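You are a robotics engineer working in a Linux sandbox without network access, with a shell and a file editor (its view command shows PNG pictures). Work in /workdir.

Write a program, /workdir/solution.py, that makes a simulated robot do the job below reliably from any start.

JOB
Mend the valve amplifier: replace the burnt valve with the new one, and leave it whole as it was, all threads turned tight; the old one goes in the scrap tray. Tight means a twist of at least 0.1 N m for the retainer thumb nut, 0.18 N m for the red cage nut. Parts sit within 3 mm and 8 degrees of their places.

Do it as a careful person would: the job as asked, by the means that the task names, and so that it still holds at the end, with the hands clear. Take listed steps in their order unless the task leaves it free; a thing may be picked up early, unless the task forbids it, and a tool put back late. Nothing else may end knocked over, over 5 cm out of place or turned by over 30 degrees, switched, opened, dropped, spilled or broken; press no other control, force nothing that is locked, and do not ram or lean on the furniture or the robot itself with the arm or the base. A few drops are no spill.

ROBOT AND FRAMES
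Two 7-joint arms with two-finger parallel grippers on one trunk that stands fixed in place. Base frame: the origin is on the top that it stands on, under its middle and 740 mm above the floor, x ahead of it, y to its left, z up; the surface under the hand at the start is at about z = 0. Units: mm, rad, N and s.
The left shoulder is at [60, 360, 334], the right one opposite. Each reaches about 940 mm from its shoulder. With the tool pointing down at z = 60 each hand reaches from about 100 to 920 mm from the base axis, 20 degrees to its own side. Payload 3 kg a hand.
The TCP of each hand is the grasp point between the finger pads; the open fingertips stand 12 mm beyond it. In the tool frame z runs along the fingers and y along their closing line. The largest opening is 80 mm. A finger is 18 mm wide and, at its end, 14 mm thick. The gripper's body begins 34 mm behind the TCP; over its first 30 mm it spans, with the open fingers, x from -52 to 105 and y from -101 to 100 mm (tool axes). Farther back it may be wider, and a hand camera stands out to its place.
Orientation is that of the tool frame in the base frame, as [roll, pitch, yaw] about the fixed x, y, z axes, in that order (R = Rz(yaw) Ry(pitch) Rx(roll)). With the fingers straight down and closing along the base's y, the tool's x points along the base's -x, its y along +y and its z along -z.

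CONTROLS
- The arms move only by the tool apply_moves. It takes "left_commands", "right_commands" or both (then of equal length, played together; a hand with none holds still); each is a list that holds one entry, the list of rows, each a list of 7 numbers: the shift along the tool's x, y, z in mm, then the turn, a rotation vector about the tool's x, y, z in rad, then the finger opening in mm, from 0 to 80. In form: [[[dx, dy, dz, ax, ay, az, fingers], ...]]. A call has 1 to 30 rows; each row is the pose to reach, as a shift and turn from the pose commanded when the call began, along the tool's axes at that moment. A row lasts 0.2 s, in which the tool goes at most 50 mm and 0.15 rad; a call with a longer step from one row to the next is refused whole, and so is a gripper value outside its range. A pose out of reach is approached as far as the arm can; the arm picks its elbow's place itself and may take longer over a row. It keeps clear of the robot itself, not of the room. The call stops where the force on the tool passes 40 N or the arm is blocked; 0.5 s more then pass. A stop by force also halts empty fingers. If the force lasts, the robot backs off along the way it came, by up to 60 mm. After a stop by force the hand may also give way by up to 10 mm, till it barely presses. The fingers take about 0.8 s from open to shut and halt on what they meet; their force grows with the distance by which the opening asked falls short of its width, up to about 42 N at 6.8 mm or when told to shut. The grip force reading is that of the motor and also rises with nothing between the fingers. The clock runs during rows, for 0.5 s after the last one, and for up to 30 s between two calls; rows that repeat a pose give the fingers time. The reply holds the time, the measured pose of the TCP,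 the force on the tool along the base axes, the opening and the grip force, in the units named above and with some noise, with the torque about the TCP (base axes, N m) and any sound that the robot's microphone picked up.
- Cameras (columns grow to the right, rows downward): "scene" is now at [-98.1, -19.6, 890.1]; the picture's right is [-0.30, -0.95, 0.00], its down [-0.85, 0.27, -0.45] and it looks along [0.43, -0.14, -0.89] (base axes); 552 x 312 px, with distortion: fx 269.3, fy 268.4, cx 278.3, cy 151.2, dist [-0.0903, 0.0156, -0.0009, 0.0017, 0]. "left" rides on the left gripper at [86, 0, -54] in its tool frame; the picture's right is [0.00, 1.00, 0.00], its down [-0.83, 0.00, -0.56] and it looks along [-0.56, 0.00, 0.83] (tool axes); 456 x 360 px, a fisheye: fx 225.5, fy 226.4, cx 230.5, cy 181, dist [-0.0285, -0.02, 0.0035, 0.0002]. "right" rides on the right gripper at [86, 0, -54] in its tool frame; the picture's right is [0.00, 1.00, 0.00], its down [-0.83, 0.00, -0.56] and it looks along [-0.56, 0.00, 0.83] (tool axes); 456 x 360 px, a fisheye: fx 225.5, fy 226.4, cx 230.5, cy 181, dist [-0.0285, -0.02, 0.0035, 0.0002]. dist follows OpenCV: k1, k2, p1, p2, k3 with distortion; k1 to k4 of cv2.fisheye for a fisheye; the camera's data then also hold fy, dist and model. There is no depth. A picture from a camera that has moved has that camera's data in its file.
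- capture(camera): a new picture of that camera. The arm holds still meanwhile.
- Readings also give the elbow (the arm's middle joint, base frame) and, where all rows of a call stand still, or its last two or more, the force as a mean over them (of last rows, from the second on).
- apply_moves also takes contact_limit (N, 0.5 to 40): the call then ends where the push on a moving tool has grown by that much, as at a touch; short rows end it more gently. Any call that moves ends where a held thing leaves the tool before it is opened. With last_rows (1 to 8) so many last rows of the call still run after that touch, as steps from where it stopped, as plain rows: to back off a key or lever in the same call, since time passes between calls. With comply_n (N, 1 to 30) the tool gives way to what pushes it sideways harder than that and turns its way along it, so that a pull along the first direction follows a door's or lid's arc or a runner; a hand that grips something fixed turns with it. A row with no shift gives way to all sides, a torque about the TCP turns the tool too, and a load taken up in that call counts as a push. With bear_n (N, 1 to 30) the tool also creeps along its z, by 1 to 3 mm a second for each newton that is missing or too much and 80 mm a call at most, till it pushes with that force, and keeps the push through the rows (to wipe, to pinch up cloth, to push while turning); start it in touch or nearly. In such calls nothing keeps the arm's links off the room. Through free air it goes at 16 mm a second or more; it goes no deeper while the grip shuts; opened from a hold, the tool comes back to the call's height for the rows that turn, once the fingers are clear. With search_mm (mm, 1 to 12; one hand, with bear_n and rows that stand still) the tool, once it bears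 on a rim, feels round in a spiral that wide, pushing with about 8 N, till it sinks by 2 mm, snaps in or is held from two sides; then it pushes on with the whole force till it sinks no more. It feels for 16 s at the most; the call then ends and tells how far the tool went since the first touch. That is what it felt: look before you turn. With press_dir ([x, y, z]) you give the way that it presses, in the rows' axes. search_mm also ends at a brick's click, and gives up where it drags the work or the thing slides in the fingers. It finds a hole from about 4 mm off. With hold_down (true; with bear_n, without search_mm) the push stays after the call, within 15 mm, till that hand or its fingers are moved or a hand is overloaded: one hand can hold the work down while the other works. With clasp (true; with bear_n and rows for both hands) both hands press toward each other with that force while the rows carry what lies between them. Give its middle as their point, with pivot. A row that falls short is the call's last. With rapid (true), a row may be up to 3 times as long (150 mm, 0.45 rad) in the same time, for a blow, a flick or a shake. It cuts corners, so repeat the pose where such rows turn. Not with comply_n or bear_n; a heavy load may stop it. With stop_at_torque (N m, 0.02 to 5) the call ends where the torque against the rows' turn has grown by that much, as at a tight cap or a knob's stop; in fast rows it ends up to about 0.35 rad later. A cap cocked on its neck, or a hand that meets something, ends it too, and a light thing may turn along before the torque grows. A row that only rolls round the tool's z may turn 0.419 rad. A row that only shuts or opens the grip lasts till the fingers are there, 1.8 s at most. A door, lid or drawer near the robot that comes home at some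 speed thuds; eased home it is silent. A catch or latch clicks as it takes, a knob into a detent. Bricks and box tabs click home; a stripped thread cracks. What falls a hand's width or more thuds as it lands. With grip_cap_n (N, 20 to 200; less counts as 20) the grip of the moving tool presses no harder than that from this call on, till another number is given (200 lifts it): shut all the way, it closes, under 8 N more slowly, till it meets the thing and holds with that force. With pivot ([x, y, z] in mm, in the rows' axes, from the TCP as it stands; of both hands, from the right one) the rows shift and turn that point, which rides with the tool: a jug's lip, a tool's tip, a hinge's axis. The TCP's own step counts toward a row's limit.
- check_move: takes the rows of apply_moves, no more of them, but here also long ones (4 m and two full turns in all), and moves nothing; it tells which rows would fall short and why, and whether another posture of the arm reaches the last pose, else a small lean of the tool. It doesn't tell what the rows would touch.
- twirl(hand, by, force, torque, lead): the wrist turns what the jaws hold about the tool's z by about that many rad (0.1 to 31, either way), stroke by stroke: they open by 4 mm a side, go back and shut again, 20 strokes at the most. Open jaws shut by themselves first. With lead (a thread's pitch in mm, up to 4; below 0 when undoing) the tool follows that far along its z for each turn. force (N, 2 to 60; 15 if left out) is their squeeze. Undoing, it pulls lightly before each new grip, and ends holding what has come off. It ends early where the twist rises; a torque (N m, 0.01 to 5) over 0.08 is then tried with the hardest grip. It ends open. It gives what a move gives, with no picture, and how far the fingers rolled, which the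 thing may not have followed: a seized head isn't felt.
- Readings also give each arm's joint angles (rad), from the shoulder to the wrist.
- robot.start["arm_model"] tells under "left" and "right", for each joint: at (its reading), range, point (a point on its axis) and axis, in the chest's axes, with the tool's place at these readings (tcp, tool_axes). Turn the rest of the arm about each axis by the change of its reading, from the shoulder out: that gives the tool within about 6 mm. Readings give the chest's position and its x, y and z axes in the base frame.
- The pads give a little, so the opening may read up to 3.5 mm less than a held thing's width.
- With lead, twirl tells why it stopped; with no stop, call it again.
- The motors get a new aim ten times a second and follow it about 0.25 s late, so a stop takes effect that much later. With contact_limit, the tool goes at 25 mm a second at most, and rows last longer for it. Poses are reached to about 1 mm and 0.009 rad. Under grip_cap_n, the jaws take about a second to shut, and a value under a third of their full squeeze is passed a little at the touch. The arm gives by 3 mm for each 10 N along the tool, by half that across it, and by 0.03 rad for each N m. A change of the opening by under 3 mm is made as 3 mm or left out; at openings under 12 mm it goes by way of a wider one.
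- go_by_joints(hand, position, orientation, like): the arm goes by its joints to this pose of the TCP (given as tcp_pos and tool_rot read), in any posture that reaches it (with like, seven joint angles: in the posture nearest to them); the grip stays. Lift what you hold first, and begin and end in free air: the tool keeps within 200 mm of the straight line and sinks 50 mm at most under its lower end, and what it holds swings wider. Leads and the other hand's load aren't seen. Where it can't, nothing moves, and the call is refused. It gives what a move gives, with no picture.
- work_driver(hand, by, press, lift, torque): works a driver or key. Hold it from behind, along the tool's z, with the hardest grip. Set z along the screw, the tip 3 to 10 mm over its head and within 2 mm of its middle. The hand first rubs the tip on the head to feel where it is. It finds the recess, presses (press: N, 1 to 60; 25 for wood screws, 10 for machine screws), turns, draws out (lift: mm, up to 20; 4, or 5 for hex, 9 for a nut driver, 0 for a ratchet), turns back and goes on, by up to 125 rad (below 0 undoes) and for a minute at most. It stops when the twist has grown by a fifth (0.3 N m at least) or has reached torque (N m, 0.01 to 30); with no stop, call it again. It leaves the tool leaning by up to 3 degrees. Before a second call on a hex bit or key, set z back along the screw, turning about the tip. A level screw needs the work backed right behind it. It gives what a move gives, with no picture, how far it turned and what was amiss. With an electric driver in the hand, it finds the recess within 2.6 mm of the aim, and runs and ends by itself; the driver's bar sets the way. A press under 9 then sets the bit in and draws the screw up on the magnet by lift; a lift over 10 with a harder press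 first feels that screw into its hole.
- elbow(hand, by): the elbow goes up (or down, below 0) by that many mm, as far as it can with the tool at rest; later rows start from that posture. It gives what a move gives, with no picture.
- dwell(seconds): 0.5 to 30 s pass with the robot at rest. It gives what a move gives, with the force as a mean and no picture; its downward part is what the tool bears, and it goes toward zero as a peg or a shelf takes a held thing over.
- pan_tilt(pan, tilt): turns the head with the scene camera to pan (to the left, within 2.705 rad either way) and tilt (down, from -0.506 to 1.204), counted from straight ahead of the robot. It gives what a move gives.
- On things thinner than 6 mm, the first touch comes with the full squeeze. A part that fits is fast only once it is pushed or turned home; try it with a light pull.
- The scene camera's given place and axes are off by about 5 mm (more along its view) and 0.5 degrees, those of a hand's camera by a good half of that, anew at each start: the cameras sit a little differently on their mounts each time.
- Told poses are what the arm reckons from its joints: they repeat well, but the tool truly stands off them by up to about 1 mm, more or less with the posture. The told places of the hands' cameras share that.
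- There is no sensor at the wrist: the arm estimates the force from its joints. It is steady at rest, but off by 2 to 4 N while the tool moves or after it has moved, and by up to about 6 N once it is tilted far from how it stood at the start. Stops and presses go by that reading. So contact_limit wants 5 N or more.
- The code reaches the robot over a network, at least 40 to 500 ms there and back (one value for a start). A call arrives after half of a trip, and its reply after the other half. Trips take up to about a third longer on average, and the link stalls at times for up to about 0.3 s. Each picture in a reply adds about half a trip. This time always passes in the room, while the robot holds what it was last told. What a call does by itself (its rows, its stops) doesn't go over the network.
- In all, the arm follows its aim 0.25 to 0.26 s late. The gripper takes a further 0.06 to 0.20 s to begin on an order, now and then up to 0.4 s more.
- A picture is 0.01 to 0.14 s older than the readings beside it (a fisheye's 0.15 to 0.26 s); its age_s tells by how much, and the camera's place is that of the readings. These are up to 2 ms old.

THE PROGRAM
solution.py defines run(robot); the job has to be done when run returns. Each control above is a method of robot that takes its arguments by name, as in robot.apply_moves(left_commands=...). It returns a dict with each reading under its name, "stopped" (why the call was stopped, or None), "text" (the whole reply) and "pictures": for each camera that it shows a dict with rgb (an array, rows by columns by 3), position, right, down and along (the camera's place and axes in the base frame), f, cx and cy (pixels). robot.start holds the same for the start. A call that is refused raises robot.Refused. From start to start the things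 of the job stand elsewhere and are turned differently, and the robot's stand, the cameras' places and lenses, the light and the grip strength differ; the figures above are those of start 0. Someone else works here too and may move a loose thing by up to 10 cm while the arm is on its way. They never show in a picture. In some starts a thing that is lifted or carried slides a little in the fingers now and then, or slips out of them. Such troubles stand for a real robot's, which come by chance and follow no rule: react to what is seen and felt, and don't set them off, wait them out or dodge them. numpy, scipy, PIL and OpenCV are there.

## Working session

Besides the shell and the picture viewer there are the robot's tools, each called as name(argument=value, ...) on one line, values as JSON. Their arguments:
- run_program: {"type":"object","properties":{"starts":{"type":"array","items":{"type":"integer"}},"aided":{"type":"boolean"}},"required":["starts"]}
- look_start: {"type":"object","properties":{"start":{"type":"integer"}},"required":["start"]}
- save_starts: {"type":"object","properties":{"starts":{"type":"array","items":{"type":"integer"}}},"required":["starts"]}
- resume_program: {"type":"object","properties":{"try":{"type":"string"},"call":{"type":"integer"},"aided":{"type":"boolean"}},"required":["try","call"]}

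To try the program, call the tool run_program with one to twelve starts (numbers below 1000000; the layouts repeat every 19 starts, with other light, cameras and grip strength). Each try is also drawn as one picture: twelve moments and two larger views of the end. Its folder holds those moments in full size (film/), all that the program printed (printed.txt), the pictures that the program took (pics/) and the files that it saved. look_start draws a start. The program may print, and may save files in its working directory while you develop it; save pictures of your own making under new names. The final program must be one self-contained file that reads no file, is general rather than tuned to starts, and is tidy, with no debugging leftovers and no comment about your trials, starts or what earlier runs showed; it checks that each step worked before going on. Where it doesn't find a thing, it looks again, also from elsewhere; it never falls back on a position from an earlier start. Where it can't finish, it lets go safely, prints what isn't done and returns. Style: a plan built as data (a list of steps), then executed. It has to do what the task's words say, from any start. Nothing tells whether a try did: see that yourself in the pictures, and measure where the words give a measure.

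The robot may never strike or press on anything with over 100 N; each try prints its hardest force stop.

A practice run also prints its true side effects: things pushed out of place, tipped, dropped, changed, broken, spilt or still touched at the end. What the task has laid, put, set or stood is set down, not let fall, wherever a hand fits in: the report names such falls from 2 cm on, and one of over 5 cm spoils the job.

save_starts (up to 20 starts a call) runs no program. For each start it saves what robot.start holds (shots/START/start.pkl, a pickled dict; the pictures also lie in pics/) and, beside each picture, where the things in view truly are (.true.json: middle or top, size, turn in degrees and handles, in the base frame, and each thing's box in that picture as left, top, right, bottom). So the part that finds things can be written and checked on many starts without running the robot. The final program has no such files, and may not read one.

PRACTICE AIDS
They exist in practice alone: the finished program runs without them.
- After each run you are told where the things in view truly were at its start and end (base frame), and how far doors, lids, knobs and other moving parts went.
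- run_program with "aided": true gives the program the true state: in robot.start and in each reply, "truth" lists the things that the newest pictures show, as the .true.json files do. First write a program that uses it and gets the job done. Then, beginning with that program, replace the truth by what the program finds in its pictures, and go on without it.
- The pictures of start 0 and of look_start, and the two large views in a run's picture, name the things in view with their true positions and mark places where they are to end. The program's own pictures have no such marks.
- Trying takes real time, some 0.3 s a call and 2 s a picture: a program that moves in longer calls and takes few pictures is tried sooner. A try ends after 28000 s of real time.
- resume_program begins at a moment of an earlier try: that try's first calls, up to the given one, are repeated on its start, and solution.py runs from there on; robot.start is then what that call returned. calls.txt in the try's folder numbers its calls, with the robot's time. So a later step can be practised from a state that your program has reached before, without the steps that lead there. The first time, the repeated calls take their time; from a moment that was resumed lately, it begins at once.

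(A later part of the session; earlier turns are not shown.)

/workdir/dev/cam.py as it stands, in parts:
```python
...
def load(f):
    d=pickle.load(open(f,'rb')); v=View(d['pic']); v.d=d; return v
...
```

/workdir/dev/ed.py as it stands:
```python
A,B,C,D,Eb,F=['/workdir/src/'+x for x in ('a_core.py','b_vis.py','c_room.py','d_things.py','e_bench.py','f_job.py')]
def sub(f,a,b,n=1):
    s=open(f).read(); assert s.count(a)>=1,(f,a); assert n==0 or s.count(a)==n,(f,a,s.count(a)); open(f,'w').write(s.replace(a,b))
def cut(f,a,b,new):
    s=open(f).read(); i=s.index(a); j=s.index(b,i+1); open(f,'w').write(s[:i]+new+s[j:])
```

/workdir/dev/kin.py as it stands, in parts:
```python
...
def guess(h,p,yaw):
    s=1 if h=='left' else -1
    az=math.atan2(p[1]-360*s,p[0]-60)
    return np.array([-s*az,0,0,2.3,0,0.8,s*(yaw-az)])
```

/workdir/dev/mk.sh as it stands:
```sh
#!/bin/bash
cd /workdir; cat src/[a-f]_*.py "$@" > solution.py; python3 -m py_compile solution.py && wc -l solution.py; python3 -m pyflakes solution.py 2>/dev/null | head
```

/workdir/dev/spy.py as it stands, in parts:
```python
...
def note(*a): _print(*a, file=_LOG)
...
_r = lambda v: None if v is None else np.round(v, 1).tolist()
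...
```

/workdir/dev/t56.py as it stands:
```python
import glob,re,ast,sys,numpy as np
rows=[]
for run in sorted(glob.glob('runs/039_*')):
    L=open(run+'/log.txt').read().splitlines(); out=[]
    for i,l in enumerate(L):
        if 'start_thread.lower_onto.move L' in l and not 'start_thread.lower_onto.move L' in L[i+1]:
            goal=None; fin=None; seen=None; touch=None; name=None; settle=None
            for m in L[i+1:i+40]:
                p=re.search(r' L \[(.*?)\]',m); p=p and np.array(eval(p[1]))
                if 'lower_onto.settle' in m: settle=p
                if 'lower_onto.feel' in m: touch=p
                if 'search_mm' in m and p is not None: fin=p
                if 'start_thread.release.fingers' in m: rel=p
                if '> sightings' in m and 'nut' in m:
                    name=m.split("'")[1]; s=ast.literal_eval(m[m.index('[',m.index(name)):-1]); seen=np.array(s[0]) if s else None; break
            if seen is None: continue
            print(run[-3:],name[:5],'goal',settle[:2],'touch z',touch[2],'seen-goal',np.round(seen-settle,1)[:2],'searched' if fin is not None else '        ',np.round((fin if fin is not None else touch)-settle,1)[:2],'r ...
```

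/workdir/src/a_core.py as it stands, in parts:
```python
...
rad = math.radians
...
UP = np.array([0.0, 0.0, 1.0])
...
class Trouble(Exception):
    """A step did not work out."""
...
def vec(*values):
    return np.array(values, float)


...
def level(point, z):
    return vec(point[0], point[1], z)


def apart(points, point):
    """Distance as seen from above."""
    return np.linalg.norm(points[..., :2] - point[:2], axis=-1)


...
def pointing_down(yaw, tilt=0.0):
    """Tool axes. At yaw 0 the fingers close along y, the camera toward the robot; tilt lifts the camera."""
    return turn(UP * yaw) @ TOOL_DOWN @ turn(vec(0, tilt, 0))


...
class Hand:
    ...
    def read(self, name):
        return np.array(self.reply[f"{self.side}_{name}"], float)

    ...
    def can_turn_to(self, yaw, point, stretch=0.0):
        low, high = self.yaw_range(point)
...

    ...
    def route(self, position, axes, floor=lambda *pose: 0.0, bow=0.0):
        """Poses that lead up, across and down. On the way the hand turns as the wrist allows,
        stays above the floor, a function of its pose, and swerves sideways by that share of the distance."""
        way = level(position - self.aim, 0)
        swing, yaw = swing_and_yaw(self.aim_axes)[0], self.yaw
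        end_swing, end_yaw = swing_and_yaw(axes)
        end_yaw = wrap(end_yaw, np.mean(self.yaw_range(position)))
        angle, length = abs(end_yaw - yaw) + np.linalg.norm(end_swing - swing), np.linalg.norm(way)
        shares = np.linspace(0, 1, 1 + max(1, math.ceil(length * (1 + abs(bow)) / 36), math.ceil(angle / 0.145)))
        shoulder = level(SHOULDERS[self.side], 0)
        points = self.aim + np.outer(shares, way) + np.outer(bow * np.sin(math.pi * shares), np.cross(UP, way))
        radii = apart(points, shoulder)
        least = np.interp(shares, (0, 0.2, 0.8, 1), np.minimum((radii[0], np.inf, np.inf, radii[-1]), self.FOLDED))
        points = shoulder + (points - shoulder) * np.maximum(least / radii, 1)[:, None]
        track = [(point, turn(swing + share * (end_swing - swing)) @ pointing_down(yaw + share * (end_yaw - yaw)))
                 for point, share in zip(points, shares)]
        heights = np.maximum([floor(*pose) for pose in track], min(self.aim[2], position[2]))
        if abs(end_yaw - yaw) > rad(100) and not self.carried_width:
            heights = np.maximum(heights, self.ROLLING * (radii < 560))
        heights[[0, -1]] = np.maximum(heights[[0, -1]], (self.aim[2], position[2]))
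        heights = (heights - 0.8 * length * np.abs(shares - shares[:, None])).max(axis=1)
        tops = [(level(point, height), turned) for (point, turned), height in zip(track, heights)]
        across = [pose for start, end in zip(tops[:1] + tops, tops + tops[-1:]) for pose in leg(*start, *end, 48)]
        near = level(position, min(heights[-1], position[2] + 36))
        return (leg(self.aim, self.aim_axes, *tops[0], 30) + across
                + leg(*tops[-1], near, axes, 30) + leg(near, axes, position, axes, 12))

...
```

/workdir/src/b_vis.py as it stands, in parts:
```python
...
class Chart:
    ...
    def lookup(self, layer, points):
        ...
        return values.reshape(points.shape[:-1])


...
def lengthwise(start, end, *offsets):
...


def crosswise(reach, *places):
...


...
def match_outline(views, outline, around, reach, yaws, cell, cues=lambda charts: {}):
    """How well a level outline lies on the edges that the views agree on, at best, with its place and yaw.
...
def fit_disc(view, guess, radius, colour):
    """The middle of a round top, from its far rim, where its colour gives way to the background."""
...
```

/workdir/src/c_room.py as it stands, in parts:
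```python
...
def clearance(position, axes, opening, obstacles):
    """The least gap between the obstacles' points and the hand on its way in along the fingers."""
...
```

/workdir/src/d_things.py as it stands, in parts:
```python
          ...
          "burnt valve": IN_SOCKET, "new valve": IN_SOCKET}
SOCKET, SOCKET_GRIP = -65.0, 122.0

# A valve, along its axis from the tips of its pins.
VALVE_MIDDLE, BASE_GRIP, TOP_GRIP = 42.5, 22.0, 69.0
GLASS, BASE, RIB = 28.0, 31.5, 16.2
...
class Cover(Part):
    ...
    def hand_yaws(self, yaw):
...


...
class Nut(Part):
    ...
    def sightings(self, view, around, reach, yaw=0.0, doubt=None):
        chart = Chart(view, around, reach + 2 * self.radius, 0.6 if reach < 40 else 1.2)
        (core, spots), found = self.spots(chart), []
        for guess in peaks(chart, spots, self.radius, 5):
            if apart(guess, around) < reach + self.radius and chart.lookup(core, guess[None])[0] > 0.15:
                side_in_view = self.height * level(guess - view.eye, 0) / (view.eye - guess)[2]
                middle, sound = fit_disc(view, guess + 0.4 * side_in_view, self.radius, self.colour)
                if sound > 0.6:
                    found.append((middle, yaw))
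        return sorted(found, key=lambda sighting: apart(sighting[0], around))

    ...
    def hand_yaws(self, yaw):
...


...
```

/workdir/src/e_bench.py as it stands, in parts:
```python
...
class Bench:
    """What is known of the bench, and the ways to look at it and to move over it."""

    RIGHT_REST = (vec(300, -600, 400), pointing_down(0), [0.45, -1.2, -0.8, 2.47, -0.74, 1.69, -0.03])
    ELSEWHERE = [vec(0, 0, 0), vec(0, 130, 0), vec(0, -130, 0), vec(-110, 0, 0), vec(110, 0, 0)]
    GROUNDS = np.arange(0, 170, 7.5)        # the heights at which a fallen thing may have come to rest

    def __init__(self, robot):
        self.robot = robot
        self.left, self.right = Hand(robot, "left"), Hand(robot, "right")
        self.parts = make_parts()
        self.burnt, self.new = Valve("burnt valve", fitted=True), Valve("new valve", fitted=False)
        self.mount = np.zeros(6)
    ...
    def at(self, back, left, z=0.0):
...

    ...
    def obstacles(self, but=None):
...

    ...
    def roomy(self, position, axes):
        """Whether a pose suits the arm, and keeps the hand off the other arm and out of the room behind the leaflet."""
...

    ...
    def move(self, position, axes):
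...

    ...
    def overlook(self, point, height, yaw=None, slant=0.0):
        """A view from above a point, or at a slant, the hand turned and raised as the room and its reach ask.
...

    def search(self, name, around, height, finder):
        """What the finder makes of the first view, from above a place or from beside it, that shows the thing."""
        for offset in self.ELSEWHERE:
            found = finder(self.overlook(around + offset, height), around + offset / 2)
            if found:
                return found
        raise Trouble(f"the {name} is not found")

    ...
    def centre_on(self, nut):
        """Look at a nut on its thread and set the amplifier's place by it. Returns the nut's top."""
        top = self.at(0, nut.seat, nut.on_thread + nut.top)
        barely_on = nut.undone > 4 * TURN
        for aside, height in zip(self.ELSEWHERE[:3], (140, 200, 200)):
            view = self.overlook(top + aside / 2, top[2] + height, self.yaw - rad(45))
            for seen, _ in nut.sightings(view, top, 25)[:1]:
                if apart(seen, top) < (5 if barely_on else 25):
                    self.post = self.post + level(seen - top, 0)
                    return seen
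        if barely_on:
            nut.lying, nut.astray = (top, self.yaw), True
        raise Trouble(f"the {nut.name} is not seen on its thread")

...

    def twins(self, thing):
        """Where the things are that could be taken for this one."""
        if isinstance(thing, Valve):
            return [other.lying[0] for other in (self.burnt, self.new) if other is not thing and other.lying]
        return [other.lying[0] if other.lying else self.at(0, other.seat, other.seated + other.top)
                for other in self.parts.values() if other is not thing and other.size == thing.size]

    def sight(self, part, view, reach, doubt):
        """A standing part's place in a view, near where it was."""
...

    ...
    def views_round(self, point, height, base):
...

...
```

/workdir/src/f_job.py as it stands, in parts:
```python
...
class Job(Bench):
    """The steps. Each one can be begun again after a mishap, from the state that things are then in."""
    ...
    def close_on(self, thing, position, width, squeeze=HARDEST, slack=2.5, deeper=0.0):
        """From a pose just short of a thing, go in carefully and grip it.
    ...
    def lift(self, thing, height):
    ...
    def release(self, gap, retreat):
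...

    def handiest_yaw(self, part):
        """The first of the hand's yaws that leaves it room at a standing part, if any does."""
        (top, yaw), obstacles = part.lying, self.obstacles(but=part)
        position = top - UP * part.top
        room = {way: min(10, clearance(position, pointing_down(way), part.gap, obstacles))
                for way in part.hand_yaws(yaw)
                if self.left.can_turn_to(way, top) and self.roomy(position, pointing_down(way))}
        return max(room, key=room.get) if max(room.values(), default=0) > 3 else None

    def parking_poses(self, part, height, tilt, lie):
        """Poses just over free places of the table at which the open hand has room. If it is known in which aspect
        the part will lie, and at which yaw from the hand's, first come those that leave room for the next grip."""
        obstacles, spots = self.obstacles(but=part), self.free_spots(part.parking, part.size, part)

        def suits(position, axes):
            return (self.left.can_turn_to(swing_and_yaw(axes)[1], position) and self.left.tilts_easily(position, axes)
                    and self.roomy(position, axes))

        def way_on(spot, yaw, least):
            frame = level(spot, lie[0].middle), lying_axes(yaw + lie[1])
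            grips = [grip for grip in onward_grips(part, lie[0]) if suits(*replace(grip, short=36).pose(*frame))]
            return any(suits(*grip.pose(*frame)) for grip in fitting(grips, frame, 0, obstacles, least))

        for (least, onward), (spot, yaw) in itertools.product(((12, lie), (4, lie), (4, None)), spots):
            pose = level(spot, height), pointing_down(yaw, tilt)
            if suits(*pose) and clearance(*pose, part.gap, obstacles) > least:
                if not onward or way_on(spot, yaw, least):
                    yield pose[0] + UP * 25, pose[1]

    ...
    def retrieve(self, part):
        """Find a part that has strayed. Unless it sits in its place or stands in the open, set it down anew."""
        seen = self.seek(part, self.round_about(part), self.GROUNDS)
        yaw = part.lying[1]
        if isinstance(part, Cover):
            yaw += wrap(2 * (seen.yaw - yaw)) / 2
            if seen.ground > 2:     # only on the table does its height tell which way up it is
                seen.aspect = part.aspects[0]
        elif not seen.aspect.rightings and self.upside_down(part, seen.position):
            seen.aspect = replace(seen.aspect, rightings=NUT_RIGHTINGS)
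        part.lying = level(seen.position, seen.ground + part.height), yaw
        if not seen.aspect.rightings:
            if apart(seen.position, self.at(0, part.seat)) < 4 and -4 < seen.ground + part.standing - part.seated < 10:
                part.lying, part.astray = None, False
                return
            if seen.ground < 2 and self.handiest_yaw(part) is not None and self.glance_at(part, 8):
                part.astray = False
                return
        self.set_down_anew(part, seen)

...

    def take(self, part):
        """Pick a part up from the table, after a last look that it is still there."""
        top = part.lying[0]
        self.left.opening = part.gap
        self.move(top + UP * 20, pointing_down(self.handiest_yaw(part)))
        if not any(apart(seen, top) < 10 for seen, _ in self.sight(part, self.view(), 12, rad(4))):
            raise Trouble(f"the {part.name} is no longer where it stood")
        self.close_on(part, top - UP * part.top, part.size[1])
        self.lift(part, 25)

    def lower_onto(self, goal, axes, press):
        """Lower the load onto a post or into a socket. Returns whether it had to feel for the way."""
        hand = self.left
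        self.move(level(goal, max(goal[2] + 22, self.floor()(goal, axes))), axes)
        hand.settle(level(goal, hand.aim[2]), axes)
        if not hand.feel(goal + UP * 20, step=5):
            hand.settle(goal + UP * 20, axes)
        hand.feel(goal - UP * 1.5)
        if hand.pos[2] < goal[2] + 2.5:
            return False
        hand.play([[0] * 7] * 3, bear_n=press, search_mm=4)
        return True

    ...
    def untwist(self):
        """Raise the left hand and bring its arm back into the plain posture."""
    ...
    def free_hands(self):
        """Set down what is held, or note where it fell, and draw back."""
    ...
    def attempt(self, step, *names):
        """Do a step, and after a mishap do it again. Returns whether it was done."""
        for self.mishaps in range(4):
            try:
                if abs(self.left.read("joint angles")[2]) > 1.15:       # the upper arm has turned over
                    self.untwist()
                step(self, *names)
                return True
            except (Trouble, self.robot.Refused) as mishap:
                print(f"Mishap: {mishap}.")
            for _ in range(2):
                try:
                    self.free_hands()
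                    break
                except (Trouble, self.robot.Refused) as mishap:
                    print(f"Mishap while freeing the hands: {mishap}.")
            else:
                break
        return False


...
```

```bash
cd /workdir; cat dev/t58.py; echo ------; cat dev/t59.py; echo ------; cat dev/spy.py; echo -----; cat dev/lg.sh; ls runs | tail -30
```

```text
import sys,pickle,glob; sys.path.insert(0,'/workdir')
from solution import *
from multiprocessing import Pool
RIM=np.vstack([lengthwise(-87,87,124.7),crosswise(124,-87.3,87.3)])+(44.5,-1.8,0)
def one(run):
    fs=sorted(glob.glob(run+'/c*.pkl')); D=[pickle.load(open(f,'rb')) for f in fs]; out=[]; rng=np.random.default_rng(1)
    for f,d,nx in zip(fs,D,D[1:]):
        w=d['where']
        if d['post'] is None or apart(vec(*d['pic']['position']),d['post'])>130 or d['pic']['position'][2]<290: continue
        if not any(k in w for k in ('square_up','centre_on','put_back.glance')): continue
        v=View(d['pic'],d['mount']); post,yaw=nx['post'],nx['yaw']
        T=[t for t in d['truth'] or [] if t['name']=='valve amplifier']
        cage=any(t['name']=='valve cage' and t['centre'][2]>100 for t in d['truth'] or [])
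        g=post+level(rng.uniform(-8,8,2),52); gy=yaw+rad(rng.uniform(-2,2))
        s,p,y=match_outline([v],RIM,g,15,gy+np.radians(np.linspace(-4,4,17)),1.0)
        out.append('%s %s %-22s cage %d cam %s score %.2f d %s dyaw %.1f'%(run[-3:],f[-8:-4],w[-32:-9],cage,np.round(vec(*d['pic']['position'])-post).astype(int),s,np.round(p-post,1)[:2],math.degrees(y-yaw)))
    return out
if __name__=='__main__':
    with Pool(2) as P:
        for o in P.map(one,sorted(glob.glob('/workdir/runs/039_*'))[:7]): print('\n'.join(o))
------
import sys,pickle,glob; sys.path.insert(0,'/workdir')
from solution import *
from multiprocessing import Pool
nut=make_parts()['outer thumb nut']
def one(run):
    out=[]
    for f in sorted(glob.glob(run+'/c*.pkl')):
        d=pickle.load(open(f,'rb')); w=d['where']
        if not any(k in w for k in ('square_up','centre_on')) or not d['truth']: continue
        v=View(d['pic'],d['mount']); T=[vec(*t['centre']) for t in d['truth'] if t['name']=='retainer thumb nut' and t['centre'][2]>100]
        if any(t['name']=='valve cage' and t['centre'][2]>100 for t in d['truth']): continue
        around=d['post']+vec(0,-65,T[0][2]+6.7 if T else 149)
        chart=Chart(v,around,80,0.6); core,spots=nut.spots(chart)
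        for g in peaks(chart,spots,nut.radius,5):
            c=chart.lookup(core,g[None])[0]
            if c<-0.12: continue
            t=min(T,key=lambda t:apart(t,g)) if T else None; real=t is not None and apart(t,g)<9
            if real: g=level(g,t[2]+6.7)
            side=nut.height*level(g-v.eye,0)/(v.eye-g)[2]
            m,s=fit_disc(v,g+0.4*side,nut.radius,nut.colour)
            out.append((run[-3:],f[-8:-4],real,float(c),float(s),*(np.round(m-t,1)[:2] if real else (0,0)),float(apart(v.eye,g)),float(v.sees(g))))
    return out
if __name__=='__main__':
    with Pool(2) as P: R=sum(P.map(one,sorted(glob.glob('/workdir/runs/039_*')+glob.glob('/workdir/runs/03[18]_*'))),[])
    for r in sorted(R,key=lambda r:r[3]):
        if (r[2] and (r[3]<0.16 or r[4]<0.6)) or (not r[2] and r[4]>0.4): print('%s %s real %d core %.2f sound %.2f d %.1f %.1f off %.0f seen %d'%r)
    print(len(R),sum(r[2] for r in R))
------


# ---- development only
_SEEN = set()
import re as _re, os as _os, pickle as _pickle, time as _time, sys as _sys, traceback as _tb
_run, _print, _JOB, _TRUTH = run, print, [None], {}
_LOG = open('log.txt', 'w', buffering=1)
def note(*a): _print(*a, file=_LOG)
def print(*a): note('##', *a); _print(*a)
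def _where():
    f, names = _sys._getframe(2), []
    while f:
        n = f.f_code.co_name
        if f.f_code.co_filename == _run.__code__.co_filename and n not in ("_keep_state", "play", 'follow', 'run', 'attempt', 'view', 'picture', 'call', '<genexpr>', '<lambda>', 'go'): names.append(n)
        f = f.f_back
    return '.'.join(names[::-1])
def _tell(things):
    return [(t['name'].replace('retainer thumb ', '').replace('valve ', ''), [round(c, 1) for c in t['centre']], round(t['yaw']), t['tilt']) for t in things or [] if 'yaw' in t and 'centre' in t and t['name'] in ('valve cage', 'new valve', 'burnt valve', 'red cage nut', 'retainer thumb nut', 'valve retainer', 'valve holding block', 'valve amplifier', 'leaflet')]
class Spy:
    def __init__(s, robot): s.r, s.start, s.Refused, s.n, s.t = robot, robot.start, robot.Refused, 0, 0
    def __getattr__(s, name):
        def call(**kw):
            w = _where(); s.n += 1
            try: r = getattr(s.r, name)(**kw)
            except s.Refused as e: note(s.n, w, name, 'REFUSED', e); raise
            if name == 'capture':
                pic = r['pictures'][kw['camera']]; J = _JOB[0]
                for t in r.get('truth') or []: _TRUTH[t['name']] = t
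                _pickle.dump({'pic': pic, 'truth': r.get('truth'), 'mount': J.mount, 'where': w, 'post': J.post, 'yaw': J.yaw, 'tcp': J.left.pos, 'axes': J.left.axes}, open('c%04d.pkl' % s.n, 'wb'))
                note(s.n, w, 'PIC', kw['camera'], np.round(pic['position']).tolist()); note('      TRUE', _tell(r.get('truth')))
            elif name == 'check_move':
                if 'short' in r['text']: note(s.n, w, 'CHECK', r['text'][:160])
            else:
                h = 'right' if 'right_commands' in kw or kw.get('hand') == 'right' else 'left'
                ax = Rotation.from_euler('xyz', r[h + '_tool_rot']).as_matrix(); sw, yw = swing_and_yaw(ax)
                opt = {k: v for k, v in kw.items() if 'commands' not in k and k not in ('position', 'orientation', 'like', 'hand')}
                note(s.n, 't%.0f' % r['t'], w, h[0].upper(), r[h + '_tcp_pos'], 'yaw %.0f tilt %.0f' % (math.degrees(yw), math.degrees(np.linalg.norm(sw))), 'F', r[h + '_force'], 'Tz', r[h + '_wrist_torque'][2], 'w', r[h + '_grip_width'], r[h + '_grasp_force'], 'q', [round(q, 1) for q in r[h + '_joint angles']], 'ez%.0f' % r[h + '_elbow'][2], opt or '', ('STOP ' + r['stopped'][:110]) if r['stopped'] else '', ('HEARD ' + str(r['heard'])) if r.get('heard') else '')
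                extra = [l for l in r['text'].splitlines() if l.strip() and not _re.match(r'^(t|left_[a-z_ ]+|right_[a-z_ ]+|chest [a-z]+|head pan, tilt): ', l)]
                key = _re.sub(r'[-0-9.]+', '#', ' '.join(extra))[:120]
                if key not in _SEEN: _SEEN.add(key); note('      TEXT', ' | '.join(extra)[:400])
            return r
        return call
def _watch(owner, name, show):
    inner = getattr(owner, name) if owner else globals()[name]
    def outer(*a, **k):
        out = inner(*a, **k); note('   >', name, show(out, *a)); return out
    setattr(owner, name, outer) if owner else globals().__setitem__(name, outer)
_r = lambda v: None if v is None else np.round(v, 1).tolist()
_watch(None, 'calibrate', lambda o, *a: (_r(o[0][:3]), _r(np.degrees(o[0][3:]) * 10), _r(o[1])))
_watch(None, 'find_loose', lambda o, t, v, ar, reach, *a: (t.name, reach, round(o.score, 2), _r(o.position), round(math.degrees(o.yaw)), 'aspect', [a is o.aspect for a in t.aspects].index(True), 'ground', _r(o.ground)))
_watch(Cover, 'sightings', lambda o, s, *a: (s.name, [(_r(p), _r(math.degrees(y))) for p, y in o]))
_watch(Nut, 'sightings', lambda o, s, *a: (s.name, [_r(p) for p, _ in o]))
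_watch(None, 'find_tray', lambda o, *a: o and _r(o[0]))
_watch(None, 'find_mark', lambda o, *a: None if o is None else round(math.degrees(o)))
_watch(Hand, 'twirl', lambda o, *a: o)
_watch(Job, 'approach', lambda _, s, f, o: (o.along, o.side, round(math.degrees(o.pitch)), round(math.degrees(o.lean)), round(o.short, 1), round(math.degrees(o.spin))))
_watch(Job, 'square_up', lambda o, s: (_r(s.post), _r(math.degrees(s.yaw))))
_watch(Nut, 'shows_collar', lambda o, *a: o)
_watch(Job, 'skew_in_socket', lambda o, *a: round(math.degrees(o), 1))
_attempt = Job.attempt
def _keep_state(self, step, *names):
    ok = _attempt(self, step, *names)
    state = {k: v for k, v in self.__dict__.items() if k in ('mount', 'post', 'yaw', 'tray', 'tray_rim', 'leaflets', 'room')}
    state['table'] = self.table and self.table.__dict__
    state['things'] = {t.name: {k: v for k, v in t.__dict__.items() if k in ('lying', 'astray', 'undone', 'fitted')} for t in (*self.parts.values(), self.burnt, self.new)}
    _pickle.dump(state, open('s%04d.pkl' % self.robot.n, 'wb')); note('STEP', self.robot.n, step.__name__, *names, ok)
    return ok
Job.attempt = _keep_state
def restore(self, path):
    state = _pickle.load(open(path, 'rb')); things, table = state.pop('things'), state.pop('table')
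    self.__dict__.update(state); self.table = Chart.__new__(Chart); self.table.__dict__.update(table)
    for t in (*self.parts.values(), self.burnt, self.new): t.__dict__.update(things[t.name])
    for h in (self.left, self.right): h.opening = min(80.0, float(h.read('grip_width')))
def run(robot):
    init = Job.__init__
    def keep(self, r): init(self, r); _JOB[0] = self
    Job.__init__ = keep
    if 'prepare' in globals(): prepare()
    t0 = _time.time()
    try: _run(Spy(robot))
    except Exception: note(_tb.format_exc()); _print('CRASH', _tb.format_exc()[-300:])
    note('real', round(_time.time() - t0))
-----
#!/bin/bash
# lg.sh run from to : compact log between call numbers
awk -v a=$2 -v b=$3 '{ if ($1 ~ /^[0-9]+$/) n=$1+0; if (n>=a && n<=b) print }' /workdir/runs/$1/log.txt | grep -v "^      TRUE" | sed -e 's/np.float64//; s/\.move\.travel/.mv/; s/overlook/ov/; s/fit_new_valve/fnv/; s/scrap_burnt_valve/sbv/; s/locate_valve/lv/; s/valve_guesses/vg/; s/can_move.reaches CHECK left hand would fall short/CHK/; s/STOP stopped in /STOP /; s/(left hand): //; s/the force on the tool changed by as much as was asked.*/touch/; s/; the commanded pose.*//; s/{.contact_limit.: \([0-9]*\)}/CL\1/; s/{.grip_cap_n.: \([0-9]*\)}/cap\1/; s/{.stop_at_torque.: 0.75}//; s/, / /g; s/ tilt 0 / /' | cut -c1-${4:-170}
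030_start26
031_start39
031_start40
031_start45
031_start68
031_start70
032_start39
033_start39
034_start39
035_start39
036_start39
037_start101
037_start102
037_start103
037_start104
037_start105
037_start106
038_start106
039_start107
039_start108
039_start109
039_start110
039_start111
039_start112
039_start113
039_start114
039_start115
039_start116
039_start117
039_start118
```

```bash
cd /workdir; cat > dev/t60.py <<'EOF'
import sys,pickle,glob; sys.path.insert(0,'/workdir'); sys.path.insert(0,'/workdir/dev')
from t59 import *
if __name__=='__main__':
    with Pool(2) as P: R=sum(P.map(one,sorted(glob.glob('/workdir/runs/039_*')+glob.glob('/workdir/runs/03[18]_*'))),[])
    pickle.dump(R,open('/tmp/R.pkl','wb'))
    from PIL import Image, ImageDraw
    im=Image.new('RGB',(900,600),'white'); d=ImageDraw.Draw(im)
    X=lambda c:(c+0.15)*1500; Y=lambda s:580-550*s
    for c in (0,0.05,0.1,0.15,0.2,0.3): d.line([X(c),0,X(c),600],fill=(200,200,200)); d.text((X(c),585),str(c),fill='black')
    for s in (0.2,0.4,0.6,0.8,1): d.line([0,Y(s),900,Y(s)],fill=(200,200,200)); d.text((0,Y(s)),str(s),fill='black')
    for r in R:
        col='red' if not r[2] else ('green' if np.hypot(r[5],r[6])<2 else 'blue')
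        d.ellipse([X(r[3])-3,Y(r[4])-3,X(r[3])+3,Y(r[4])+3],fill=col)
    im.save('/tmp/sc.png')
EOF
time python3 dev/t60.py
```

```text
real	0m4.142s
user	0m7.213s
sys	0m0.453s
```

View /tmp/sc.png

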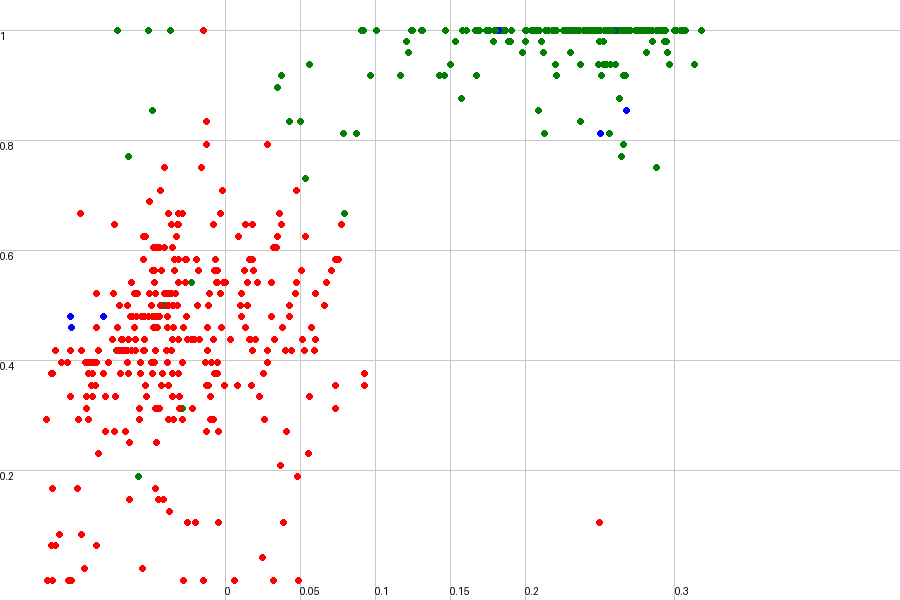

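```bash
cd /workdir; grep -n "STEP\|##" runs/039_start111/log.txt | cut -c1-160; dev/lg.sh 039_start111 368 395 200; python3 dev/t56.py 2>/dev/null | tail -45
```

```text
41:STEP 20 find_amplifier True
53:STEP 30 look_round True
103:STEP 79 undo red cage nut True
119:STEP 95 lift_off cage True
124:STEP 98 square_up True
176:STEP 148 undo outer thumb nut True
268:STEP 239 undo inner thumb nut True
284:STEP 255 lift_off retainer True
315:STEP 283 scrap_burnt_valve True
406:STEP 368 fit_new_valve True
422:## Mishap: the left hand lost what it held.
492:## Mishap: the retainer is not seen in its place.
509:STEP 460 put_back retainer True
534:## Mishap: the outer thumb nut does not take its thread.
605:## Mishap: the left hand lost what it held.
624:## Mishap: the outer thumb nut is not seen on its thread.
738:## Mishap: the left hand lost what it held.
741:STEP 667 do_up outer thumb nut False
743:STEP 668 draw_back True
744:## Not done: tighten the outer thumb nut; tighten the inner thumb nut; find the thumb nuts again; put the cage back; tighten the red cage nut.
368 fnv.outer.skew_in_socket PIC left [164.0 -7.0 245.0]
   > find_mark -180
   > skew_in_socket -0.7
STEP 368 fnv True
370 t660 put_back.locate.glance_at.ov.move_to_first L [455.5 379.7 87.3] yaw -90 tilt 15 F [-2.3 -1.7 -1.7] Tz -0.23 w 42.0 0.0 q [-0.1 0.1 0.1 2.7 -0.7 0.4 -0.9] ez637   
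371 put_back.locate.glance_at.ov PIC left [456.0 448.0 162.0]
   > sightings ('retainer' [([457.9 447.4 3.0] -90.4)])
373 t663 put_back.take.move L [455.4 448.7 22.7] yaw -90 F [-0.2 1.0 -0.9] Tz -0.05 w 48.0 0.0 q [-0.4 0.4 0.1 2.6 -0.3 0.1 -1.6] ez600   
374 put_back.take PIC left [456.0 533.0 77.0]
   > sightings ('retainer' [([458.1 448.4 3.0] -90.7)])
375 t665 put_back.take.close_on.settle L [455.2 448.4 22.6] yaw -90 F [-0.4 -3.3 -0.9] Tz -0.24 w 48.0 0.0 q [-0.4 0.4 0.1 2.6 -0.3 0.1 -1.6] ez600   
376 t666 put_back.take.close_on.settle L [458.0 447.5 23.1] yaw -90 F [-0.6 -1.7 -0.5] Tz -0.07 w 48.0 0.0 q [-0.4 0.4 0.1 2.6 -0.3 0.1 -1.5] ez600   
377 t667 put_back.take.close_on.feel L [457.5 447.7 14.1] yaw -90 F [0.7 -1.2 0.1] Tz -0.35 w 48.0 0.2 q [-0.4 0.4 0.1 2.6 -0.3 0.1 -1.5] ez594 CL8  
378 t669 put_back.take.close_on.grip.fingers L [457.5 447.7 14.2] yaw -90 F [0.3 -1.1 -0.3] Tz -0.36 w 35.1 34.5 q [-0.4 0.4 0.1 2.6 -0.3 0.1 -1.5] ez594 cap200  
379 t671 put_back.take.lift L [457.6 447.6 39.2] yaw -90 F [1.2 -2.9 -3.1] Tz -0.22 w 34.9 33.6 q [-0.4 0.3 0.2 2.7 -0.3 0.2 -1.6] ez610   
381 t675 put_back.lower_onto.move L [255.4 -6.3 206.4] yaw -89 tilt 1 F [-1.0 -0.2 -2.3] Tz -0.32 w 5.5 0.0 q [0.1 -0.3 1.0 2.6 0.4 0.7 -0.8] ez649  STOP row 19 the held thing left the tool
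      TEXT left joints allow a turn about the tool's z of: [2.967 -3.316] | stopped in row 19 the held thing left the tool
## Mishap: the left hand lost what it held.
382 t676 free_hands.fingers L [255.6 -6.2 206.4] yaw -89 tilt 1 F [-0.9 -0.9 -2.0] Tz -0.28 w 18.1 0.1 q [0.1 -0.3 1.0 2.6 0.4 0.7 -0.8] ez649   
383 t678 free_hands.back_off L [255.1 -6.1 236.8] yaw -89 F [-0.9 -1.9 -1.7] Tz -0.25 w 18.1 0.0 q [0.2 -0.4 0.9 2.6 0.4 0.8 -0.8] ez645   
385 t680 put_back.locate.retrieve.seek.examine.views_round.ov.move_to_first L [215.2 -31.7 260.2] yaw -107 tilt 15 F [1.4 -1.3 -3.7] Tz 0.01 w 18.1 0.0 q [0.2 -0.3 1.1 2.4 0.1 1.1 -0.8] ez645   
386 put_back.locate.retrieve.seek.examine.views_round.ov PIC left [236.0 34.0 335.0]
388 t683 put_back.locate.retrieve.seek.examine.views_round.ov.move_to_first L [209.6 -111.2 259.6] yaw -112 tilt 15 F [-1.0 -2.5 -1.6] Tz -0.26 w 18.1 0.0 q [0.0 0.2 1.3 2.2 -0.4 1.2 -0.4] ez641   
389 put_back.locate.retrieve.seek.examine.views_round.ov PIC left [236.0 -48.0 335.0]
391 t685 put_back.locate.retrieve.seek.examine.views_round.ov.move_to_first L [235.1 -72.5 259.8] yaw -107 tilt 15 F [0.7 -3.2 -1.3] Tz -0.13 w 18.1 0.0 q [-0.1 -0.1 1.3 2.3 -0.0 1.1 -0.6] ez650   
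392 put_back.locate.retrieve.seek.examine.views_round.ov PIC left [256.0 -8.0 335.0]
   > find_loose ('retainer' 40 (0.49) [255.6 -10.0 145.0] 91 'aspect' 0 'ground' 142.0)
   > find_loose ('retainer' 4 (0.54) [254.9 -10.3 150.0] 91 'aspect' 1 'ground' 140.0)
107 inner goal [303.5 -22.2] touch z 158.8 seen-goal [ 0.3 -0.5]          [0.1 0.2] rel-seen [-1.3  0.8]
107 red c goal [303.2  11.6] touch z 188.6 seen-goal [-0.6  0.2] searched [-0.1  1. ] rel-seen [0.5 0.9]
108 outer goal [254.3  16. ] touch z 165.1 seen-goal [-0.1  0.7] searched [-1.2 -0.2] rel-seen [-1.1 -0.9]
108 inner goal [253.7  78.5] touch z 158.3 seen-goal [0.5 0.7]          [-0.3 -0.5] rel-seen [-1.5 -1.2]
108 red c goal [254.2 112. ] touch z 188.0 seen-goal [-0.2  1. ] searched [-1.8  0. ] rel-seen [-1.6 -1. ]
109 red c goal [254.  -37.4] touch z 182.2 seen-goal [-0.1 -0.4]          [-0.4  0. ] rel-seen [-0.3  0.4]
110 red c goal [303.6  12.2] touch z 187.9 seen-goal [ 0.  -0.6] searched [-0.2  0.3] rel-seen [-0.2  1. ]
111 outer goal [254.7 -36.2] touch z 166.4 seen-goal [146.7 487.7] searched [-6.1  6.1] rel-seen [ -98.  -438.9]
112 outer goal [ 303.5 -185.1] touch z 160.6 seen-goal [-0.7 -0.1]          [0.1 1.2] rel-seen [0.7 1.1]
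112 inner goal [ 302.8 -123.2] touch z 168.2 seen-goal [0.5 0.3] searched [1.5 0.9] rel-seen [0.3 0.6]
112 red c goal [302.8 -87.4] touch z 190.9 seen-goal [-1.2  0.5] searched [3.6 1.4] rel-seen [ 1.5 -3.1]
113 outer goal [ 254.3 -133.6] touch z 158.8 seen-goal [0.3 0.6]          [-0.8 -0.2] rel-seen [-1.  -0.7]
113 red c goal [254.5 -37.1] touch z 188.3 seen-goal [-1.2 -0.2] searched [-1.6 -0.6] rel-seen [-0.4 -0.3]
114 inner goal [ 301.1 -121.1] touch z 158.5 seen-goal [2.1 1.2]          [0.7 0.4] rel-seen [-1.8 -0.4]
114 red c goal [301.7 -87.1] touch z 182.1 seen-goal [1.1 0.6]          [0.3 0.1] rel-seen [-0.7  0.1]
115 outer goal [256.   15.9] touch z 166.3 seen-goal [ 0.2 -0.4] searched [-1.5 -0.1] rel-seen [-1.8  0.3]
115 inner goal [256.   77.7] touch z 165.6 seen-goal [-0.2 -0.2] searched [-2.5  0.6] rel-seen [-2.3  0.8]
115 red c goal [254.7 111.5] touch z 182.2 seen-goal [ 0.  -0.2]          [-0.5  0.5] rel-seen [-0.6  0.3]
116 outer goal [302.1 -84.6] touch z 165.4 seen-goal [-1.8  1.1] searched [-1.1  1.7] rel-seen [0.7 0.7]
116 inner goal [300.  -21.1] touch z 158.9 seen-goal [ 0.3 -0.3]          [1.6 0.2] rel-seen [1.4 0.5]
116 red c goal [301.5  13.4] touch z 182.5 seen-goal [-0.1 -0.1]          [ 0.4 -0.3] rel-seen [ 0.6 -0.2]
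117 outer goal [ 303.  -184.5] touch z 165.9 seen-goal [ 0.  -0.7] searched [2.2 0.9] rel-seen [2.2 1.6]
117 inner goal [ 303.1 -123. ] touch z 158.9 seen-goal [0. 0.]          [1.4 0. ] rel-seen [0.4 0.3]
117 red c goal [303.8 -89.1] touch z 187.5 seen-goal [-0.4  0.5] searched [0.9 0.8] rel-seen [1.3 0.3]
118 outer goal [ 304.2 -135. ] touch z 158.3 seen-goal [-0.5  0.3]          [-1.   1.1] rel-seen [0.1 0.6]
118 inner goal [303.3 -72.8] touch z 160.9 seen-goal [0.8 0.6] searched [ 0.8 -0.2] rel-seen [-2.8 -0.9]
118 red c goal [303.9 -38.6] touch z 183.2 seen-goal [-0.6  0.4]          [-0.5  0.5] rel-seen [-0.2 -0.5]
```

```bash
cd /workdir; grep -n "square_up.*PIC" runs/039_start11[247]/log.txt | head -20; python3 - <<'EOF'
import pickle,glob,numpy as np
from PIL import Image
ims=[]
for r,ns in (('039_start111',None),('039_start112',None),('039_start114',None)):
    fs=sorted(glob.glob('/workdir/runs/%s/c*.pkl'%r)); row=[]
    ds=[pickle.load(open(f,'rb')) for f in fs]
    row=[ds[0]['pic']['rgb']]+[d['pic']['rgb'] for d in ds if 'square_up' in d['where']][:1]+[d['pic']['rgb'] for d in ds if 'scrap' in d['where'] and 'tray' in d['where']][:1]
    ims.append(np.hstack(row))
Image.fromarray(np.vstack(ims)).save('/tmp/o.png')
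EOF
```

```text
runs/039_start112/log.txt:126:100 square_up.search.overlook PIC left [305.0, -156.0, 315.0]
runs/039_start112/log.txt:131:104 square_up.search.overlook PIC left [305.0, -26.0, 315.0]
runs/039_start112/log.txt:136:108 square_up.search.overlook PIC left [307.0, -286.0, 315.0]
runs/039_start112/log.txt:141:112 square_up.search.overlook PIC left [195.0, -156.0, 316.0]
runs/039_start112/log.txt:146:116 square_up.search.overlook PIC left [416.0, -156.0, 314.0]
runs/039_start112/log.txt:719:651 square_up.search.overlook PIC left [303.0, -155.0, 316.0]
runs/039_start112/log.txt:724:655 square_up.search.overlook PIC left [303.0, -25.0, 316.0]
runs/039_start112/log.txt:729:659 square_up.search.overlook PIC left [303.0, -284.0, 316.0]
runs/039_start114/log.txt:125:100 square_up.search.overlook PIC left [308.0, -154.0, 313.0]
runs/039_start114/log.txt:130:104 square_up.search.overlook PIC left [308.0, -23.0, 313.0]
runs/039_start114/log.txt:135:108 square_up.search.overlook PIC left [309.0, -285.0, 313.0]
runs/039_start114/log.txt:140:112 square_up.search.overlook PIC left [199.0, -154.0, 314.0]
runs/039_start114/log.txt:636:574 square_up.search.overlook PIC left [304.0, -150.0, 316.0]
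runs/039_start114/log.txt:641:578 square_up.search.overlook PIC left [304.0, -20.0, 316.0]
runs/039_start114/log.txt:646:582 square_up.search.overlook PIC left [304.0, -281.0, 315.0]
runs/039_start117/log.txt:126:101 square_up.search.overlook PIC left [303.0, -154.0, 313.0]
runs/039_start117/log.txt:131:105 square_up.search.overlook PIC left [303.0, -24.0, 313.0]
runs/039_start117/log.txt:136:109 square_up.search.overlook PIC left [303.0, -284.0, 312.0]
runs/039_start117/log.txt:141:113 square_up.search.overlook PIC left [193.0, -154.0, 313.0]
runs/039_start117/log.txt:661:595 square_up.search.overlook PIC left [303.0, -154.0, 315.0]
```

View /tmp/o.png

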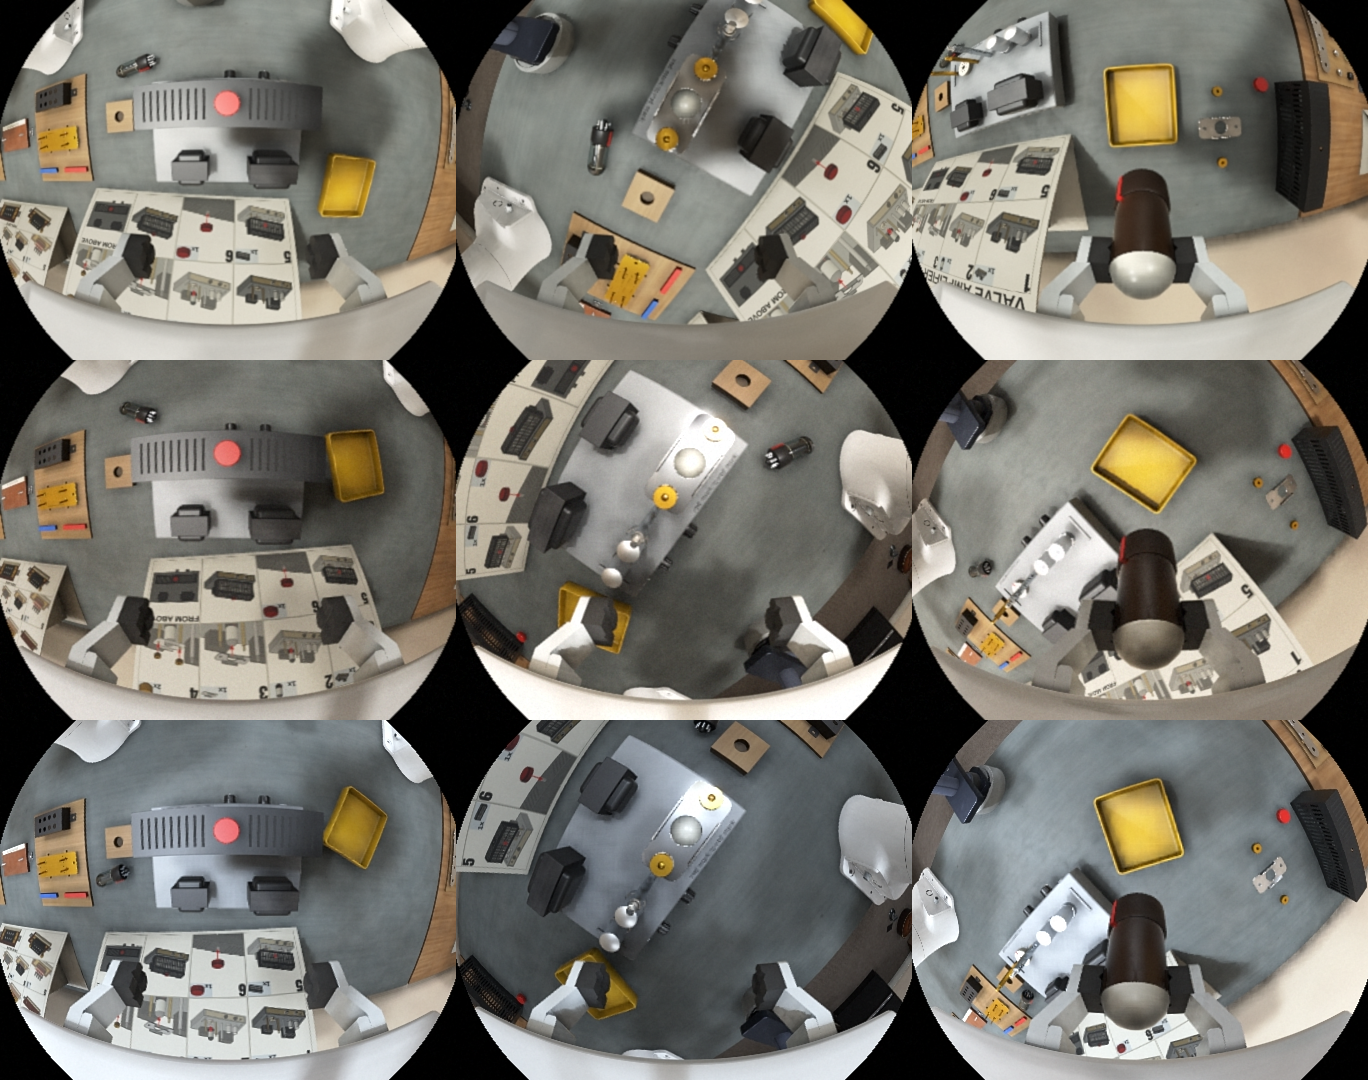

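```bash
cd /workdir; cp -r src dev/old/src_039; cat > /tmp/e1.py <<'EOF'
import sys; sys.path.insert(0,'/workdir/dev')
from ed import *
# nut threshold
cut(D,'''            if apart(guess, around) < reach + self.radius and chart.lookup(core''','''        return sorted(found, key=lambda sighting: apart(sighting[0], around))''',
'''            tint = chart.lookup(core, guess[None])[0]
            if apart(guess, around) < reach + self.radius and tint > 0.03:
                side_in_view = self.height * level(guess - view.eye, 0) / (view.eye - guess)[2]
                middle, sound = fit_disc(view, guess + 0.4 * side_in_view, self.radius, self.colour)
                if sound > max(0.6, 0.9 - 2 * tint):    # a nut that is pale with glare needs a clearer rim
                    found.append((middle, yaw))
''')
sub(D,'''SOCKET, SOCKET_GRIP = -65.0, 122.0
''','''SOCKET, SOCKET_GRIP = -65.0, 122.0
# The rim of the chassis at its top, with x along the cage.
DECK, DECK_RIM = 52.0, np.vstack([lengthwise(-124, 124, 87.3), crosswise(87, -124.7, 124.7)]) + (1.8, 44.8, 0)
''')
# views
sub(Eb,"ELSEWHERE = [vec(0, 0, 0), vec(0, 130, 0), vec(0, -130, 0), vec(-110, 0, 0), vec(110, 0, 0)]","ELSEWHERE = [vec(0, 0, 0), vec(-110, 0, 0), vec(110, 0, 0), vec(0, 130, 0), vec(0, -130, 0)]")
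sub(Eb,'''    def search(self, name, around, height, finder):
        """What the finder makes of the first view, from above a place or from beside it, that shows the thing."""
        for offset in self.ELSEWHERE:
''','''    def search(self, name, around, height, finder):
        """What the finder makes of the first view, from above a place or from beside it, that shows the thing."""
        for offset in np.multiply(self.ELSEWHERE, min(1.0, (height - around[2]) / 250)):
''')
sub(Eb,'''        for aside, height in zip(self.ELSEWHERE[:3], (140, 200, 200)):
            view = self.overlook(top + aside / 2, top[2] + height, self.yaw - rad(45))
''','''        for aside in self.ELSEWHERE:
            view = self.overlook(top + aside / 2, top[2] + (200 if aside.any() else 140), self.yaw - rad(45))
''')
sub(Eb,'''    def twins(self, thing):''','''    def realign(self):
        """If the amplifier has been pushed, set its place and yaw by its cage, or else by its chassis."""
        cage = self.parts["cage"]
        outline, height = (cage.aspects[0].outline, cage.seated + cage.top) if cage.fitted else (DECK_RIM, DECK)
        score, post, yaw = match_outline(self.views_round(self.at(-10, 0), 400, 50), outline, level(self.post, height),
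                                         14, self.yaw + np.radians(np.arange(-95, -84.5, 0.5)), 0.8)
        if score > 0.25 and (apart(post, self.post) > 2 or abs(yaw + rad(90) - self.yaw) > rad(1.2)):
            self.post, self.yaw = level(post, 0), yaw + rad(90)

    def twins(self, thing):''')
# cross grip
cut(F,'''    def handiest_yaw(self, part):''','''    def parking_poses(''','''    def roomy_yaws(self, part):
        """The hand's yaws that leave it room at a standing part, the handiest first."""
        (top, yaw), obstacles = part.lying, self.obstacles(but=part)
        position = top - UP * part.top
        room = {way: min(10, clearance(position, pointing_down(way), part.gap, obstacles))
                for way in part.hand_yaws(yaw)
                if self.left.can_turn_to(way, top) and self.roomy(position, pointing_down(way))}
        return sorted((way for way in room if room[way] > 3), key=lambda way: -room[way])

''')
sub(F,"self.handiest_yaw(part) is not None","self.roomy_yaws(part)",2)
cut(F,'''    def take(self, part):''','''    def lower_onto(''','''    def take(self, part):
        """Pick a part up from the table, each time after a last look that it is still there.
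        A nut is gripped twice, crosswise if there is room, which brings it to the very middle of the hand."""
        top, yaws = part.lying[0], self.roomy_yaws(part)
        alike = {yaw: round(abs(math.cos(yaw - yaws[0])), 1) for yaw in yaws}
        for yaw in yaws[:1] + [yaw for yaw in sorted(yaws, key=alike.get)[:1] if alike[yaw] < 0.6]:
            if self.left.carried_width:
                self.release(part.gap, 30)
            self.left.opening = part.gap
            self.move(top + UP * 20, pointing_down(yaw))
            if not any(apart(seen, top) < 10 for seen, _ in self.sight(part, self.view(), 12, rad(4))):
                raise Trouble(f"the {part.name} is no longer where it stood")
            self.close_on(part, top - UP * part.top, part.size[1])
        self.lift(part, 25)

''')
sub(A,"abs(end_yaw - yaw) > rad(100)","abs(end_yaw - yaw) > rad(80)")
sub(F,'''        for self.mishaps in range(4):
            try:
                if abs(self.left.read("joint angles")[2]) > 1.15:       # the upper arm has turned over
                    self.untwist()
''','''        for self.mishaps in range(7):
            try:
                if abs(self.left.read("joint angles")[2]) > 1.15:       # the upper arm has turned over
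                    self.untwist()
                if self.mishaps and self.table:
                    self.realign()
''')
EOF
python3 /tmp/e1.py; dev/mk.sh; awk 'length>120' src/*.py
```

```text
1943 solution.py
```

```bash
cd /workdir; cat > dev/x8.py <<'EOF'

# log what realign would measure, without using it
_attempt2, _mo, _LAST = Job.attempt, match_outline, [None]
def match_outline(*a, **k):
    _LAST[0] = _mo(*a, **k); return _LAST[0]
_realign = Job.realign
def _logged_realign(self, why='real'):
    post, yaw = self.post, self.yaw
    _realign(self); s, p, y = _LAST[0]
    note('   > REALIGN', why, 'cage', self.parts['cage'].fitted, 'score %.2f' % s, 'd', _r((p - post)[:2]), 'dyaw %.2f' % math.degrees(y + rad(90) - yaw), 'at', _r(p[:2]), 'used' * (self.post is not post))
    if why != 'real': self.post, self.yaw = post, yaw
Job.realign = _logged_realign
def _probe(self, step, *names):
    ok = _attempt2(self, step, *names)
    if ok and (step.__name__, *names) in (('undo', 'red cage nut'), ('square_up',), ('scrap_burnt_valve',), ('put_back', 'retainer'), ('put_back', 'cage')):
        try: self.realign('probe')
        except Trouble as e: note('## probe trouble', e); self.free_hands()
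    return ok
Job.attempt = _probe
EOF
dev/mk.sh dev/spy.py dev/x8.py
```

```text
2044 solution.py
```

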